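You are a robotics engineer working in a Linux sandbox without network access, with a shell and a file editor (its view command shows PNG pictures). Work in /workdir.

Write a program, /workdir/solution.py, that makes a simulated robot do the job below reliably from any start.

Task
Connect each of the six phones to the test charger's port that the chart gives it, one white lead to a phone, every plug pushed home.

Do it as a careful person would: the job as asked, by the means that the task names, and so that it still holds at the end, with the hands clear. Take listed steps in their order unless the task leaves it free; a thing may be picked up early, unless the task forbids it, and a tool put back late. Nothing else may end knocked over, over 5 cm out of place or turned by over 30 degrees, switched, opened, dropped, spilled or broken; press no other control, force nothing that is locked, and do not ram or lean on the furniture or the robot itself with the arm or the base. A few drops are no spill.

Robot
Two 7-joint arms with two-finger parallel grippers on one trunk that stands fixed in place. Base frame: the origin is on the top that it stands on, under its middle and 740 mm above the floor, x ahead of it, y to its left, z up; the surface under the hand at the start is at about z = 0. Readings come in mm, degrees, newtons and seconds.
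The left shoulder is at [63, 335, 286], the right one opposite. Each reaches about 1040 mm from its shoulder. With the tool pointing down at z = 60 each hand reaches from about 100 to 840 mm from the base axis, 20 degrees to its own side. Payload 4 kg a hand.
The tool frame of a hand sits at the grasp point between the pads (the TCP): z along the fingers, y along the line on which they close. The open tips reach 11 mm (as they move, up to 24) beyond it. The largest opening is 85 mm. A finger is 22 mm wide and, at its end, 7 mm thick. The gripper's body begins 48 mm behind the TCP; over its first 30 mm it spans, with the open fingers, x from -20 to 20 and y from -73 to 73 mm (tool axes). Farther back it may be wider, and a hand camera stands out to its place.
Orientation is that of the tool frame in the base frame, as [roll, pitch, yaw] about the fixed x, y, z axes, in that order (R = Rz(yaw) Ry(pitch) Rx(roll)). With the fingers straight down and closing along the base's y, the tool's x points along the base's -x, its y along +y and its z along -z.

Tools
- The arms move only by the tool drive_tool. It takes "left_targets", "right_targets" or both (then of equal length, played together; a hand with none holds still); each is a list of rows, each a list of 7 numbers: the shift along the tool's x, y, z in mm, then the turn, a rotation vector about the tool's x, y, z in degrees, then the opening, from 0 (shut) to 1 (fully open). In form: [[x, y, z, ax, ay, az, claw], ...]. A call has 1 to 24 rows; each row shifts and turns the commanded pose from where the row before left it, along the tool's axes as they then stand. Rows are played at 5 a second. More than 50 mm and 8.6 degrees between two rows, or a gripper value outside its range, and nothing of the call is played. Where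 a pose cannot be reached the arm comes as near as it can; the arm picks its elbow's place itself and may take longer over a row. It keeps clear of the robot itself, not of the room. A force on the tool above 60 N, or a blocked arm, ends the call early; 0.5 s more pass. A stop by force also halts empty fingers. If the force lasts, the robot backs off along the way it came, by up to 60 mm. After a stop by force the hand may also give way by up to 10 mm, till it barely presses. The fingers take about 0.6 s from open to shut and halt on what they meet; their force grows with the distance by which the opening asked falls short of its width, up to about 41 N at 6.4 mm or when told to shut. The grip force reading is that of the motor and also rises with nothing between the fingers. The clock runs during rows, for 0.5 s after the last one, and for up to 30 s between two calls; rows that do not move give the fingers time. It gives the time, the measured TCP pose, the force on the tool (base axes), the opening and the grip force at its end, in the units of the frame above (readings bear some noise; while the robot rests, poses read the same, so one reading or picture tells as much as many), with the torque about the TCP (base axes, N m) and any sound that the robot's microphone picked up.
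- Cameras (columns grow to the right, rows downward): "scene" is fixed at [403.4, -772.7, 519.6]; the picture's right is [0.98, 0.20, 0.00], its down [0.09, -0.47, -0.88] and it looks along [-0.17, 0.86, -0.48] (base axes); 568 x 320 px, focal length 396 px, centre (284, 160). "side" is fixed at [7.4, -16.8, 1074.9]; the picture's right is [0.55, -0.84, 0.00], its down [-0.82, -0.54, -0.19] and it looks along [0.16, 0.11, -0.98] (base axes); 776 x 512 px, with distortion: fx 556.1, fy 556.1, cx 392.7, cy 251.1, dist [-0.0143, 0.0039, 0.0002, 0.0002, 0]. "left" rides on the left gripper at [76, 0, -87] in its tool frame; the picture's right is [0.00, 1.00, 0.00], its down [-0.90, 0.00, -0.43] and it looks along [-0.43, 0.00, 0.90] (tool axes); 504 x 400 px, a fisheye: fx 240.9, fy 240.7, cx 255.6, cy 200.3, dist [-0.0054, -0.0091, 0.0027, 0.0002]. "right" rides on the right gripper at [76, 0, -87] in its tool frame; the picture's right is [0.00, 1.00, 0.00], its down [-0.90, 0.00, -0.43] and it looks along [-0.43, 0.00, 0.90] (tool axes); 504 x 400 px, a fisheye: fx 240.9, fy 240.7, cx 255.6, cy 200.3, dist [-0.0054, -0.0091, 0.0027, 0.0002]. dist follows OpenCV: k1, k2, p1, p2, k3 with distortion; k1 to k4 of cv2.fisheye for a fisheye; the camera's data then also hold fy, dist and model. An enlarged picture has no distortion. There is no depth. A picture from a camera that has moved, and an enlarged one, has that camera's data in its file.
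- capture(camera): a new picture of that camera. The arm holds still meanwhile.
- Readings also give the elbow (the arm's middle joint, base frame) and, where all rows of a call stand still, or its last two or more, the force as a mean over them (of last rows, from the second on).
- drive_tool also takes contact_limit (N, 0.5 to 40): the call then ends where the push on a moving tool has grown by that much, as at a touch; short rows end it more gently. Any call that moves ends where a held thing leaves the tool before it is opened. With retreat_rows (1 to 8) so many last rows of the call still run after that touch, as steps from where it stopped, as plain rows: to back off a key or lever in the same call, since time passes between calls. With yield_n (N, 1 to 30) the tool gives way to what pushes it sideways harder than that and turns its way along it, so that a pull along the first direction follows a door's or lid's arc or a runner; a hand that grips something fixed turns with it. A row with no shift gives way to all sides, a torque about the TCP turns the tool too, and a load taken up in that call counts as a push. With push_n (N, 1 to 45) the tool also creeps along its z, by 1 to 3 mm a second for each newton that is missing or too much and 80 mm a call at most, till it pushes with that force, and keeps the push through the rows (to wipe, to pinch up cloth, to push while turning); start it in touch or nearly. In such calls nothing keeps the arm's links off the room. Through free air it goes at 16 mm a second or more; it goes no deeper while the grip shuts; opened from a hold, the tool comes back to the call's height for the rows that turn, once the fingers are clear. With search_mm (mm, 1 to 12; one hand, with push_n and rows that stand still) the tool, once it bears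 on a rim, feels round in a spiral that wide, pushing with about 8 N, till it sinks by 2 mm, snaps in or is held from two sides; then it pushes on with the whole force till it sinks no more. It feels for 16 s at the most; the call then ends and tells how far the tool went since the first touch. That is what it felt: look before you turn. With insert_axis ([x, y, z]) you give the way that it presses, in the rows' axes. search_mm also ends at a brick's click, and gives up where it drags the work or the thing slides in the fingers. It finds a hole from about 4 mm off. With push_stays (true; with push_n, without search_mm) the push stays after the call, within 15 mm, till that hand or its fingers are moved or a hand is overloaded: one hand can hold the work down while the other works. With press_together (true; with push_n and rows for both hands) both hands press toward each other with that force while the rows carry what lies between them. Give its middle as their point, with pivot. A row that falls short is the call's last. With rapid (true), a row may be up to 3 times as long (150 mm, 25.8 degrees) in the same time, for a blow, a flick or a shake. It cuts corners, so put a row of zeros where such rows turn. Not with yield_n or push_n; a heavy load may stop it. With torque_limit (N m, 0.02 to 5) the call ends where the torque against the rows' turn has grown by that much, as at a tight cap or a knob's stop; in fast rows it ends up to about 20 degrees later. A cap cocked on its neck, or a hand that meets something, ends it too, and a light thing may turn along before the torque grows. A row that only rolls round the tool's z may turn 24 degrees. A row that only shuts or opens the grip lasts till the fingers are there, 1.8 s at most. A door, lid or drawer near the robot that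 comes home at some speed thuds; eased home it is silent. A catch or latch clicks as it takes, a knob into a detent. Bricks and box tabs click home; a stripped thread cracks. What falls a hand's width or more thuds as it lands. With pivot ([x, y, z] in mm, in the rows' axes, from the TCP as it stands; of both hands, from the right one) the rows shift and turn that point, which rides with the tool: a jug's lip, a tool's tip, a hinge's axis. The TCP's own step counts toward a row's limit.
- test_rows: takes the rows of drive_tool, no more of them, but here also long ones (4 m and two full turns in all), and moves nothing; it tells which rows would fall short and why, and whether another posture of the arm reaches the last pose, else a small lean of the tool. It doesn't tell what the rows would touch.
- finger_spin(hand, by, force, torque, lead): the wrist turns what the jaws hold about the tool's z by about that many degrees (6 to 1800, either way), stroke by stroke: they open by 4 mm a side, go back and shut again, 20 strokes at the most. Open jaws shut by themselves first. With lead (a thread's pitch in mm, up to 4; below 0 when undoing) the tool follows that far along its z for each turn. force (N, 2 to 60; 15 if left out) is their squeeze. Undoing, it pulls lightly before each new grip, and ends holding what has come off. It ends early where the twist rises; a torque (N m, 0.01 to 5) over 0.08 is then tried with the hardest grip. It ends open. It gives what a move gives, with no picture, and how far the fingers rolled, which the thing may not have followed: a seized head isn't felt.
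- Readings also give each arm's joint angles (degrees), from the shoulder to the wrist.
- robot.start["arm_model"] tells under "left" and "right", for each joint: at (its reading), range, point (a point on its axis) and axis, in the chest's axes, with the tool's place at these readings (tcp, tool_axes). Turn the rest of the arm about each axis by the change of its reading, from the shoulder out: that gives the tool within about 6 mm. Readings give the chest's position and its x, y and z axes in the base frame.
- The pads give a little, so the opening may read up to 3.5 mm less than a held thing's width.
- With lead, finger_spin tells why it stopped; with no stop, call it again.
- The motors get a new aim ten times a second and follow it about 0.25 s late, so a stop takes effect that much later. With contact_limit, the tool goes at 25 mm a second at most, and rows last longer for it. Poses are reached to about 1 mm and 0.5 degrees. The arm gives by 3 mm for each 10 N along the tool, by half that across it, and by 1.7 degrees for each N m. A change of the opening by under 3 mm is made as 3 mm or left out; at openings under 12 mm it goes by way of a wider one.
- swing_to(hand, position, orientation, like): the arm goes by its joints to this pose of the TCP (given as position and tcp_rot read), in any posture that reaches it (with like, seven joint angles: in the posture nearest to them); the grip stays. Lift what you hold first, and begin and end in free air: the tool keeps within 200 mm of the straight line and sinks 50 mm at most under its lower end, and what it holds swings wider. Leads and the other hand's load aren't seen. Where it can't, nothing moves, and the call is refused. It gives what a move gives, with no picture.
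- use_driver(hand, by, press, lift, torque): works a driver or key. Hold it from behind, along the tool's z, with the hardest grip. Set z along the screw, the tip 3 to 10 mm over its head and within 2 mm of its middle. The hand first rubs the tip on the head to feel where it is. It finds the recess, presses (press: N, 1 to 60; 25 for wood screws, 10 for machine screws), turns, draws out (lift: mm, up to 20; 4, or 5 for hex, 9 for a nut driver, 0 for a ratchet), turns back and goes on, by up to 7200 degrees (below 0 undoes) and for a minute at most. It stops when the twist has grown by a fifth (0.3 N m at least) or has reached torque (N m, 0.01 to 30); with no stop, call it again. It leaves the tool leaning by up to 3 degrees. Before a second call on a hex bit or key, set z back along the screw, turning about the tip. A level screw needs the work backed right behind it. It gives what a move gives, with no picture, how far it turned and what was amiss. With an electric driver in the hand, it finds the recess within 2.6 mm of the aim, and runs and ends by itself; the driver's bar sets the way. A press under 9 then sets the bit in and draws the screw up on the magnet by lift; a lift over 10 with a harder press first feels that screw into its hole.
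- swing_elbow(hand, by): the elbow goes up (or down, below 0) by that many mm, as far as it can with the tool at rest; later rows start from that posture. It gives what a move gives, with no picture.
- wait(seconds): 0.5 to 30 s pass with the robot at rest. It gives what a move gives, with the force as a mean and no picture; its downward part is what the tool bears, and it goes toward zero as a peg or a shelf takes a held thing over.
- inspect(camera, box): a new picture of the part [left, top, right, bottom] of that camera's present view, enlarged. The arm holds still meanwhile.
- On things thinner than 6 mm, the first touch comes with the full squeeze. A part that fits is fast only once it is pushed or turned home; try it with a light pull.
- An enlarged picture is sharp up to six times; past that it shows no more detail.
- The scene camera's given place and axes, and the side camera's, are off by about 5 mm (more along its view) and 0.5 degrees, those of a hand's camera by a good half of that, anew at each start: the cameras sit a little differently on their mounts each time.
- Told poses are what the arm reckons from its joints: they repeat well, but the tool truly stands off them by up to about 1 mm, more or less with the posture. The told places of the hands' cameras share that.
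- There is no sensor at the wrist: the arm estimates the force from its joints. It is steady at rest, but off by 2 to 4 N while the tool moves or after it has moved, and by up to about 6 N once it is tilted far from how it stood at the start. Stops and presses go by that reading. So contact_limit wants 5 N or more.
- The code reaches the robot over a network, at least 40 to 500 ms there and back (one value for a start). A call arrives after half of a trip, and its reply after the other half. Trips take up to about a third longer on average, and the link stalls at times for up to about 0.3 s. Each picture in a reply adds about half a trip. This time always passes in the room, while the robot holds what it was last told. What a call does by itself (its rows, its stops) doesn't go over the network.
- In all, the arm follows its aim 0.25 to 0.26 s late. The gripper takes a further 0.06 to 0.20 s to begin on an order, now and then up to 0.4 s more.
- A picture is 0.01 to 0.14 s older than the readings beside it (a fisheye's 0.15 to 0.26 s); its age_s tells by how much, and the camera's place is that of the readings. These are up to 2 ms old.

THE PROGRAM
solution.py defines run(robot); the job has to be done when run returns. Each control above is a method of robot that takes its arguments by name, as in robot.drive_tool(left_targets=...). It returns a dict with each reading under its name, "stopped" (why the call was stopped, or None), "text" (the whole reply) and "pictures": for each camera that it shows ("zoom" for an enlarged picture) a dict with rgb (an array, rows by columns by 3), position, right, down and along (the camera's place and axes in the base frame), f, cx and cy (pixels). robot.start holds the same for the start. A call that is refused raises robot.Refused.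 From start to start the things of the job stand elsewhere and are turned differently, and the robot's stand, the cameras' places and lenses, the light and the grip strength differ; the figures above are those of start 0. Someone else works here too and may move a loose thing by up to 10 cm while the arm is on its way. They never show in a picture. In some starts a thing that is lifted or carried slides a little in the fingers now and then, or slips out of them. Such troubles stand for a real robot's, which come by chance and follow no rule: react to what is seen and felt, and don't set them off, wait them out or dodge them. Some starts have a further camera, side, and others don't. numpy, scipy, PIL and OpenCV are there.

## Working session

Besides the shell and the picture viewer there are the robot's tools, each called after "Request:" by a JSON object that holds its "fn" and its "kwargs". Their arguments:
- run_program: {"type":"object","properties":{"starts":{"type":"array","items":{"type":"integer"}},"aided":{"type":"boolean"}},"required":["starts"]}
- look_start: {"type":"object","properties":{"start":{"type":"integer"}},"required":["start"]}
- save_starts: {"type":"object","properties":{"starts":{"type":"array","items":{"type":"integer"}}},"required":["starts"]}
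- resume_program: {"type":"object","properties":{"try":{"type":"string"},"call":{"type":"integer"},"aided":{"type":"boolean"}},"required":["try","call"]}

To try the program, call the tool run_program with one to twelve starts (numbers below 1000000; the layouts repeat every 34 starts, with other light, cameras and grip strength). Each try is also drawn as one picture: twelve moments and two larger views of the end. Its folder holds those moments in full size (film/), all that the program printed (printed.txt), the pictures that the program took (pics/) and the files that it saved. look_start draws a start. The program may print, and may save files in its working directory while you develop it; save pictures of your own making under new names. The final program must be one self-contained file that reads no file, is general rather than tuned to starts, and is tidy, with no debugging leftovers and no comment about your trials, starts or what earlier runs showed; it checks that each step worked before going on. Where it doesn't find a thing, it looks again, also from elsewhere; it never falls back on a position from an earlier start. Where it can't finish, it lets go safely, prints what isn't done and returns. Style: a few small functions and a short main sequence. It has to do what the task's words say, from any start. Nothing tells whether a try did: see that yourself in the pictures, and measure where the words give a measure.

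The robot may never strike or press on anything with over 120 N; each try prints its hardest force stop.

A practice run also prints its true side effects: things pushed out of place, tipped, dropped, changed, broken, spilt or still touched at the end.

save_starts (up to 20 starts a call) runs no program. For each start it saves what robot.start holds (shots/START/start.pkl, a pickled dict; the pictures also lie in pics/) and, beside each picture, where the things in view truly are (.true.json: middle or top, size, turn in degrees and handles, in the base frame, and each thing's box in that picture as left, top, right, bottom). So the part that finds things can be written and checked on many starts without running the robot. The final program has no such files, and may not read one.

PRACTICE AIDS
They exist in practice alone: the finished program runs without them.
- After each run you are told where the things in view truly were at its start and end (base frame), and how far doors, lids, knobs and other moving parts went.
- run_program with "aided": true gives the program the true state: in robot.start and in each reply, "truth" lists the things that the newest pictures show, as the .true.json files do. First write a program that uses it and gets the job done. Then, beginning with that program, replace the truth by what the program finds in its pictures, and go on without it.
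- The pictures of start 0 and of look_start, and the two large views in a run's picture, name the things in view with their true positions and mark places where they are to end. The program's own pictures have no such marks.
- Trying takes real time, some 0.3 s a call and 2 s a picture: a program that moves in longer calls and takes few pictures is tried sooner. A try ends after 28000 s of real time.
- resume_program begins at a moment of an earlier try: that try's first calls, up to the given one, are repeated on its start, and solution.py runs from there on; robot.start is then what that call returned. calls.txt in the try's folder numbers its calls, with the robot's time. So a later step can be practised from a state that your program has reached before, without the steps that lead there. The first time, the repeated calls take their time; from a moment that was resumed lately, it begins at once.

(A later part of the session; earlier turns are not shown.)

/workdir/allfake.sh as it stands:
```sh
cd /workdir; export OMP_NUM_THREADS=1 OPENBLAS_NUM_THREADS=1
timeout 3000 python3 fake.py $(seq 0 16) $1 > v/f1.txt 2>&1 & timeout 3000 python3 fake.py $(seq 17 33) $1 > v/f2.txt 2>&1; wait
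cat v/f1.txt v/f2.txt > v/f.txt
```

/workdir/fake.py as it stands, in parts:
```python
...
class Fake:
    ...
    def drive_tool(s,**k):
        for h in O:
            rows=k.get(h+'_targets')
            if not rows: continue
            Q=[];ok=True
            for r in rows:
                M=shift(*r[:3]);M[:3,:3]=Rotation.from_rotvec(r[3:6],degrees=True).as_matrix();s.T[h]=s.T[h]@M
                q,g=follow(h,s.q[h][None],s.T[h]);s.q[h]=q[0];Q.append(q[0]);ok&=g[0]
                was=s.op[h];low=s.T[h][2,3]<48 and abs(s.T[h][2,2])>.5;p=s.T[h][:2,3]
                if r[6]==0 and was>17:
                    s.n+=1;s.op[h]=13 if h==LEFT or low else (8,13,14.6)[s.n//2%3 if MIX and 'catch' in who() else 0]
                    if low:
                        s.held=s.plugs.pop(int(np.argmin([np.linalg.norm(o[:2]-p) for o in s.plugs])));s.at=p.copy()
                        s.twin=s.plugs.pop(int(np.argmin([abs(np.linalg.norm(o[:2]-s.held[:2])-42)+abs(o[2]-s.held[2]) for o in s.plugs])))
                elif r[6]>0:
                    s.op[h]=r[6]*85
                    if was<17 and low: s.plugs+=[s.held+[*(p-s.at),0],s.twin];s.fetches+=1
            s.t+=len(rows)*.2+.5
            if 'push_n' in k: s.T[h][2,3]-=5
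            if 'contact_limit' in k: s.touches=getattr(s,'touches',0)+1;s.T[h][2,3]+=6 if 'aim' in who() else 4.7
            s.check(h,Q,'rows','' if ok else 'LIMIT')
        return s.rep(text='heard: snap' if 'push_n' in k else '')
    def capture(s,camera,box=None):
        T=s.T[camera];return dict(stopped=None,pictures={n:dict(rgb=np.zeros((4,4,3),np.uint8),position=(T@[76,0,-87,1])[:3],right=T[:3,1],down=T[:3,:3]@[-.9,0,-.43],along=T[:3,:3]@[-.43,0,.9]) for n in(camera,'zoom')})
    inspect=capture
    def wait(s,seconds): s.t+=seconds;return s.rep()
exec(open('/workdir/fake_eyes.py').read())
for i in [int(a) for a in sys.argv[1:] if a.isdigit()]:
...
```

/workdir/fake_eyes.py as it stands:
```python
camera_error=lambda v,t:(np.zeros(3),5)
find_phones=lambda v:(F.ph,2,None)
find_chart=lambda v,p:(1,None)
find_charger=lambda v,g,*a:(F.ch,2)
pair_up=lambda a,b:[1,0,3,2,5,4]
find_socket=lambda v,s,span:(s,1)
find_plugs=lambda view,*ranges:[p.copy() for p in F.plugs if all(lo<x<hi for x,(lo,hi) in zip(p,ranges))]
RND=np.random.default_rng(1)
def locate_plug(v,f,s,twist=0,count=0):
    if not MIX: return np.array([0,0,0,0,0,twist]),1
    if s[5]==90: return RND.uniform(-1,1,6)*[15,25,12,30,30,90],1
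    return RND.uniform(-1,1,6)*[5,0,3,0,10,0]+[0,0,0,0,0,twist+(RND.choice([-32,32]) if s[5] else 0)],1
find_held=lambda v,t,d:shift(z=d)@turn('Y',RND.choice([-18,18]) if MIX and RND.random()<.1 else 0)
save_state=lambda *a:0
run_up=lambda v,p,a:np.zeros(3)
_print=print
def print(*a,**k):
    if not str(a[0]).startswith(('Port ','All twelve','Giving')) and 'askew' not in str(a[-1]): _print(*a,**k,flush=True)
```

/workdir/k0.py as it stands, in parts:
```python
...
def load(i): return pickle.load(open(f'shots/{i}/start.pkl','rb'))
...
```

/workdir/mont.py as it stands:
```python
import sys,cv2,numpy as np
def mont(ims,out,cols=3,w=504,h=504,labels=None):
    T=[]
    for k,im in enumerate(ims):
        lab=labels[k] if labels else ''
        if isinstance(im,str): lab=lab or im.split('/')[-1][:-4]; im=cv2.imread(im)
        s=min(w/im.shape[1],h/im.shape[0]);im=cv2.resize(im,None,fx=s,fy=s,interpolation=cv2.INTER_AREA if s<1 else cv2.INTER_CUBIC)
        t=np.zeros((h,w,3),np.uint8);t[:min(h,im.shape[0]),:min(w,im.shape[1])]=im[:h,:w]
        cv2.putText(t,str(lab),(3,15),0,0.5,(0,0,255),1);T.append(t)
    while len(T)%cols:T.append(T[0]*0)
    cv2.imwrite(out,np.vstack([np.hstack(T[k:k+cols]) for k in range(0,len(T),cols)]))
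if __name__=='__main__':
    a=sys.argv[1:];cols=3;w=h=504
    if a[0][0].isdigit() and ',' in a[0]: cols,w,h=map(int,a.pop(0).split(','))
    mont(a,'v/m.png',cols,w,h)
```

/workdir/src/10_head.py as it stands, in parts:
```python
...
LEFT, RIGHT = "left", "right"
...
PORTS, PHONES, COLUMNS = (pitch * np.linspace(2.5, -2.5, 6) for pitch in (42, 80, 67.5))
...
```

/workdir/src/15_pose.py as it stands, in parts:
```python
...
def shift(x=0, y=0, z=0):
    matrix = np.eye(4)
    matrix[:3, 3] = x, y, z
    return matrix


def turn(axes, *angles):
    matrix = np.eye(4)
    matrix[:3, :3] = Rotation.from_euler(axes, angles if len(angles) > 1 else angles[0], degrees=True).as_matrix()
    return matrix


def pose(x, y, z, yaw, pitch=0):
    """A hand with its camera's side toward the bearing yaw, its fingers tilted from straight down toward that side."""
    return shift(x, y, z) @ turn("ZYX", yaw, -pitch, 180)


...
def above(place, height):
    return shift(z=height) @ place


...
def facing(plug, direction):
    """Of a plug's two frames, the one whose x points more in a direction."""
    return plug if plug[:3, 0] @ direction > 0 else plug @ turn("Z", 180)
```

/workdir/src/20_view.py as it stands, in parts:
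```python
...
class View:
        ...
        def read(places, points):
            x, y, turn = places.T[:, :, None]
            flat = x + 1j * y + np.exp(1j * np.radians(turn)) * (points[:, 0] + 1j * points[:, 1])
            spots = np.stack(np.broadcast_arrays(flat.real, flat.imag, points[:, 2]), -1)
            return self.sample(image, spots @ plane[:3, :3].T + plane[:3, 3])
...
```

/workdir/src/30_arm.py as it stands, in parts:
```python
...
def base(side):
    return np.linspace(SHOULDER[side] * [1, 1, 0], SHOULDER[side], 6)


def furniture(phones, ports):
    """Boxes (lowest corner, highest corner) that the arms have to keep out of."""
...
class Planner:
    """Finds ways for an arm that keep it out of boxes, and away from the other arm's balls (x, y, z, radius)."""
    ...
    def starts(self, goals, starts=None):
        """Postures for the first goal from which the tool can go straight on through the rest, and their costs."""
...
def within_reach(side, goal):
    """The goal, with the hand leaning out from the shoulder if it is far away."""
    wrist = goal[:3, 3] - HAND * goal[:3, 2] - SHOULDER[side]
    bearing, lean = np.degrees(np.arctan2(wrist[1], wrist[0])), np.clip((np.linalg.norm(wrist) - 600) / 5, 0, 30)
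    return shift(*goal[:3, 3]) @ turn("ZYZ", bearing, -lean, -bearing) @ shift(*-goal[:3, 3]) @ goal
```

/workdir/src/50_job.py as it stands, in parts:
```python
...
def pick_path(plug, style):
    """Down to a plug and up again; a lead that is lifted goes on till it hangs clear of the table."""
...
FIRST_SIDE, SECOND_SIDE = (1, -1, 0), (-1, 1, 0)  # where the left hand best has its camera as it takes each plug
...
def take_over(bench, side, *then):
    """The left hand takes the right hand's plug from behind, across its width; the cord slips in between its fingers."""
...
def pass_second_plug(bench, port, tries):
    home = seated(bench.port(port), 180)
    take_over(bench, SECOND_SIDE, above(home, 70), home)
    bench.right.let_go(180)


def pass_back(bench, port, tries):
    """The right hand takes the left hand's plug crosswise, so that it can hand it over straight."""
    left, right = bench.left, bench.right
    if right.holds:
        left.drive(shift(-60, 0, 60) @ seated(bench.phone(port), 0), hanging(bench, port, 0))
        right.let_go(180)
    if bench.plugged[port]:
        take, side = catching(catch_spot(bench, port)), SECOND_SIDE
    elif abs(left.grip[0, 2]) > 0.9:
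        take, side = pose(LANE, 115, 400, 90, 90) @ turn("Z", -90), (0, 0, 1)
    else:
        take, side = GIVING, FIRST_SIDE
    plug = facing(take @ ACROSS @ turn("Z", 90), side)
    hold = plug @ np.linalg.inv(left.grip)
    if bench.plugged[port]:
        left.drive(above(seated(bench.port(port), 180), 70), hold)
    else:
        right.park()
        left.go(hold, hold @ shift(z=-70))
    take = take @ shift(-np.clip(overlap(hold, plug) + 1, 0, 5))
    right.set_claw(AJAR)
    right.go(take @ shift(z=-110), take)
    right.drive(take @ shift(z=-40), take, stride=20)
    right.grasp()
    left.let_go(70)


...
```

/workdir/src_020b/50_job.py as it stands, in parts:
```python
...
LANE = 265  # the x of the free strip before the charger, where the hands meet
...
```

```bash
cd /workdir && sed -i "s/return dict(stopped=None,pictures=/return dict(stopped=None,text='',pictures=/" fake.py; export OMP_NUM_THREADS=1 OPENBLAS_NUM_THREADS=1; (python3 fake.py 0 3 -t > v/f1.txt 2>&1 &  python3 fake.py 10 11 -t > v/f2.txt 2>&1; wait); cut -c1-200 v/f1.txt v/f2.txt | head -50
```

```text
  0 take_lead/pick r swing room 10 (box9 ball24 at19) arm 289  [ 99. -54.  84.] [ 37.  34. -62. 134.  50.  40. 114.]
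  0 take_lead/pick r rows room 1 (box9 ball21 at2) arm 296  [ 99. -54.  24.] [ 48.  41. -47. 137.  69.  31.  99.]
  0 take_lead/pick/grasp r rows room 1 (box9 ball21 at0) arm 296  [ 99. -54.  24.] [ 48.  41. -47. 137.  69.  31.  99.]
0 [418.  46.   0.] [332.  24.  -0.] 12 T 808 cpu 38 r r r r r r
   3 TROUBLE 1 pass_back the right arm has no way to [265.   5. 400.]
   3 TROUBLE 1 pass_back the right arm has no way to [265.   5. 400.]
   3 TROUBLE 1 pass_back the right arm has no way to [265.   5. 400.]
   3 TROUBLE 1 pass_back the right arm has no way to [265.   5. 400.]
   3 TROUBLE 1 pass_back the right arm has no way to [265.   5. 400.]
   3 TROUBLE 1 pass_back the right arm has no way to [265.   5. 400.]
   3 TROUBLE 1 pass_back the right arm has no way to [265.   5. 400.]
   3 TROUBLE 1 pass_back the right arm has no way to [265.   5. 400.]
   3 TROUBLE 1 pass_back the right arm has no way to [265.   5. 400.]
   3 TROUBLE 1 pass_back the right arm has no way to [265.   5. 400.]
   3 TROUBLE 1 pass_back the right arm has no way to [265.   5. 400.]
   3 TROUBLE 1 pass_back the right arm has no way to [265.   5. 400.]
   3 TROUBLE 1 pass_back the right arm has no way to [265.   5. 400.]
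   3 TROUBLE 1 pass_back the right arm has no way to [265.   5. 400.]
   3 TROUBLE 1 pass_back the right arm has no way to [265.   5. 400.]
   3 TROUBLE 1 pass_back the right arm has no way to [265.   5. 400.]
   3 TROUBLE 1 pass_back the right arm has no way to [265.   5. 400.]
   3 TROUBLE 1 pass_back the right arm has no way to [265.   5. 400.]
   3 TROUBLE 1 pass_back the right arm has no way to [265.   5. 400.]
   3 TROUBLE 1 pass_back the right arm has no way to [265.   5. 400.]
   3 TROUBLE 1 pass_back the right arm has no way to [265.   5. 400.]
   3 TROUBLE 1 pass_back the right arm has no way to [265.   5. 400.]
   3 TROUBLE 1 pass_back the right arm has no way to [265.   5. 400.]
   3 TROUBLE 1 pass_back the right arm has no way to [265.   5. 400.]
   3 TROUBLE 1 pass_back the right arm has no way to [265.   5. 400.]
   3 TROUBLE 1 pass_back the right arm has no way to [265.   5. 400.]
   3 TROUBLE 1 pass_back the right arm has no way to [265.   5. 400.]
   3 TROUBLE 1 pass_back the right arm has no way to [265.   5. 400.]
   3 TROUBLE 1 pass_back the right arm has no way to [265.   5. 400.]
   3 GIVING UP too many steps failed
Not connected: ports [1, 2, 3, 4, 5, 6]
3 [468. 394.   0.] [370. 402.  12.] 12 T 134 cpu 7 l
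  10 take_lead/pick l rows room 2 (box9 ball22 at1) arm 237  [130. -10.  24.] [  70.   36.  -12.  124.   19.   21. -143.]
  10 take_lead/pick/grasp l rows room 2 (box9 ball22 at1) arm 237  [130. -10.  24.] [  70.   36.  -12.  124.   19.   21. -143.]
   10 drag (array([230., -10.,  80.]), Style(penalty=0, side='right', ahead=14, flip=0, tilt=0, skew=0))
10 [469.  94.   0.] [388.  78.  -2.] 12 T 877 cpu 45 r r r r r lD r
   11 TROUBLE 1 pass_back the right arm has no way to [265.   5. 400.]
   11 TROUBLE 1 pass_back the right arm has no way to [265.   5. 400.]
   11 TROUBLE 1 pass_back the right arm has no way to [265.   5. 400.]
   11 TROUBLE 1 pass_back the right arm has no way to [265.   5. 400.]
   11 TROUBLE 1 pass_back the right arm has no way to [265.   5. 400.]
   11 TROUBLE 1 pass_back the right arm has no way to [265.   5. 400.]
   11 TROUBLE 1 pass_back the right arm has no way to [265.   5. 400.]
   11 TROUBLE 1 pass_back the right arm has no way to [265.   5. 400.]
   11 TROUBLE 1 pass_back the right arm has no way to [265.   5. 400.]
   11 TROUBLE 1 pass_back the right arm has no way to [265.   5. 400.]
```

```bash
cd /workdir && cat > /tmp/c.py <<'E'
exec(open('dv.py').read())
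L=pickle.load(open('v/lay.pkl','rb'))
s=min(L,key=lambda s:L[s][0][1]+L[s][0][0]/100) if isinstance(L,dict) else 0
ph,ch,P=L[s];print(s,ph);boxes=furniture(ph,[(shift(*ch[:2],38)@turn('Z',ch[2])@shift(y=p))[:3,3] for p in PORTS])
pl={h:Planner(h,np.zeros(7),boxes,np.c_[base(o),[48]*6],300) for h,o in((LEFT,RIGHT),(RIGHT,LEFT))}
def c(h,*g):
    q,k=pl[h].starts(g);return f'{k.min():.0f}/{len(k)}' if len(k) else '-'
for roll in(-90,90):
  for y in(140,170,200):
    for z in(400,440):
        take=pose(LANE,y,z,90,90)@turn('Z',roll);plug=facing(take@ACROSS@turn('Z',90),(0,0,1));o=[]
        for st in LIFTING[1:]:
            g=np.linalg.solve(pick_path(np.array([0,0,0.]),st)[1],shift(0,0,4)@turn('ZYZ',0,90,180));hold=plug@np.linalg.inv(g);o.append(c(LEFT,hold,hold@shift(z=-70)))
        print(roll,y,z,c(RIGHT,take@shift(z=-110),take),o)
print(c(RIGHT,GIVING@shift(z=-110),GIVING))
E
python3 /tmp/c.py
```

```text
20 [463.7  -11.85   0.  ]
-90 140 400 - ['40/14', '39/14']
-90 140 440 43/80 ['-', '-']
-90 170 400 - ['51/10', '41/12']
-90 170 440 40/58 ['-', '-']
-90 200 400 43/57 ['65/5', '44/9']
-90 200 440 36/57 ['-', '-']
90 140 400 - ['35/22', '38/22']
90 140 440 43/80 ['-', '-']
90 170 400 - ['36/18', '49/12']
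90 170 440 40/58 ['-', '-']
90 200 400 43/57 ['36/17', '62/9']
90 200 440 36/57 ['-', '-']
0/84
```

```bash
cd /workdir && sed -i 's/for y in(140,170,200):/for y,pt in((160,60),(160,70),(130,60)):/; s/take=pose(LANE,y,z,90,90)/take=pose(LANE,y,z,90,pt)/; s/print(roll,y,z,/print(roll,y,pt,z,/; s/for z in(400,440)/for z in(390,420,450)/' /tmp/c.py && python3 /tmp/c.py
```

```text
20 [463.7  -11.85   0.  ]
-90 160 60 390 0/60 ['41/13', '41/13']
-90 160 60 420 0/64 ['48/7', '47/7']
-90 160 60 450 0/62 ['53/4', '53/4']
-90 160 70 390 16/62 ['45/14', '40/14']
-90 160 70 420 7/78 ['53/11', '45/11']
-90 160 70 450 0/66 ['70/7', '56/7']
-90 130 60 390 0/66 ['38/14', '38/14']
-90 130 60 420 0/63 ['43/8', '42/8']
-90 130 60 450 0/65 ['47/6', '47/6']
90 160 60 390 0/60 ['27/21', '27/21']
90 160 60 420 0/64 ['36/11', '36/11']
90 160 60 450 0/62 ['46/7', '46/7']
90 160 70 390 16/62 ['24/19', '30/19']
90 160 70 420 7/78 ['34/15', '39/15']
90 160 70 450 0/66 ['47/10', '60/10']
90 130 60 390 0/66 ['19/19', '19/19']
90 130 60 420 0/63 ['29/17', '29/17']
90 130 60 450 0/65 ['38/13', '38/13']
0/84
```

```bash
cd /workdir && sed -i 's/pose(LANE, 115, 400, 90, 90) @ turn("Z", -90)/pose(LANE, 140, 400, 90, 60) @ turn("Z", -90)/' src/50_job.py; sed -i 's/^cat v/awk '"'"'!s[$0]++'"'"' v/' allfake.sh; sed -i 's/\$1 >/$@ >/g' allfake.sh; time bash allfake.sh -t; grep -v "pick" v/f.txt | cut -c1-170 | sed 's/\[.*\] 12 T/T/' | paste -sd'|' | fold -w 4000 | head -c 7000; echo; grep -c pick v/f.txt; grep pick v/f.txt | grep -v grasp | cut -c1-100 | head -20
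```

```text
Still running in the background as job /tmp/bash_jobs.1000/92f078150eb9 (pid 6830).
```

```bash
cd /workdir; ps aux | grep fake.py | head; cat v/f1.txt v/f2.txt | awk '!s[$0]++' | grep -v "pick" | cut -c1-170 | sed 's/\[.*\] 12 T/T/' | paste -sd'|' | head -c 5000
```

```text
agent     6839  0.0  0.0   7696  3236 ?        S    05:30   0:00 timeout 3000 python3 fake.py 17 18 19 20 21 22 23 24 25 26 27 28 29 30 31 32 33 -t
agent     7285  0.0  0.0   4320  2664 ?        S    05:57   0:00 grep fake.py
```

```bash
cd /workdir; pkill -f fake.py; python3 - <<'E'
s=open('fake.py').read()
s=s.replace("s.twin=s.plugs.pop(","s.twin=s.held if not s.plugs else s.plugs.pop(")
open('fake.py','w').write(s)
s=open('fake_eyes.py').read()
s=s.replace("find_plugs=lambda view,*ranges:[","def find_plugs(view,*ranges):\n    if not F.plugs: F.plugs=[np.array([235.,40,90]),np.array([277.,40,90])]\n    return [")
open('fake_eyes.py','w').write(s)
s=open('src/50_job.py').read()
s=s.replace("take_over(bench, SECOND_SIDE, above(home, 70), home)","take_over(bench, SECOND_SIDE, above(home, 70), home, within_reach(LEFT, above(home, 120)))")
open('src/50_job.py','w').write(s)
E
python3 build.py dev; nohup bash allfake.sh -t -m > /dev/null 2>&1 &
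```

```text
1126 lines
```

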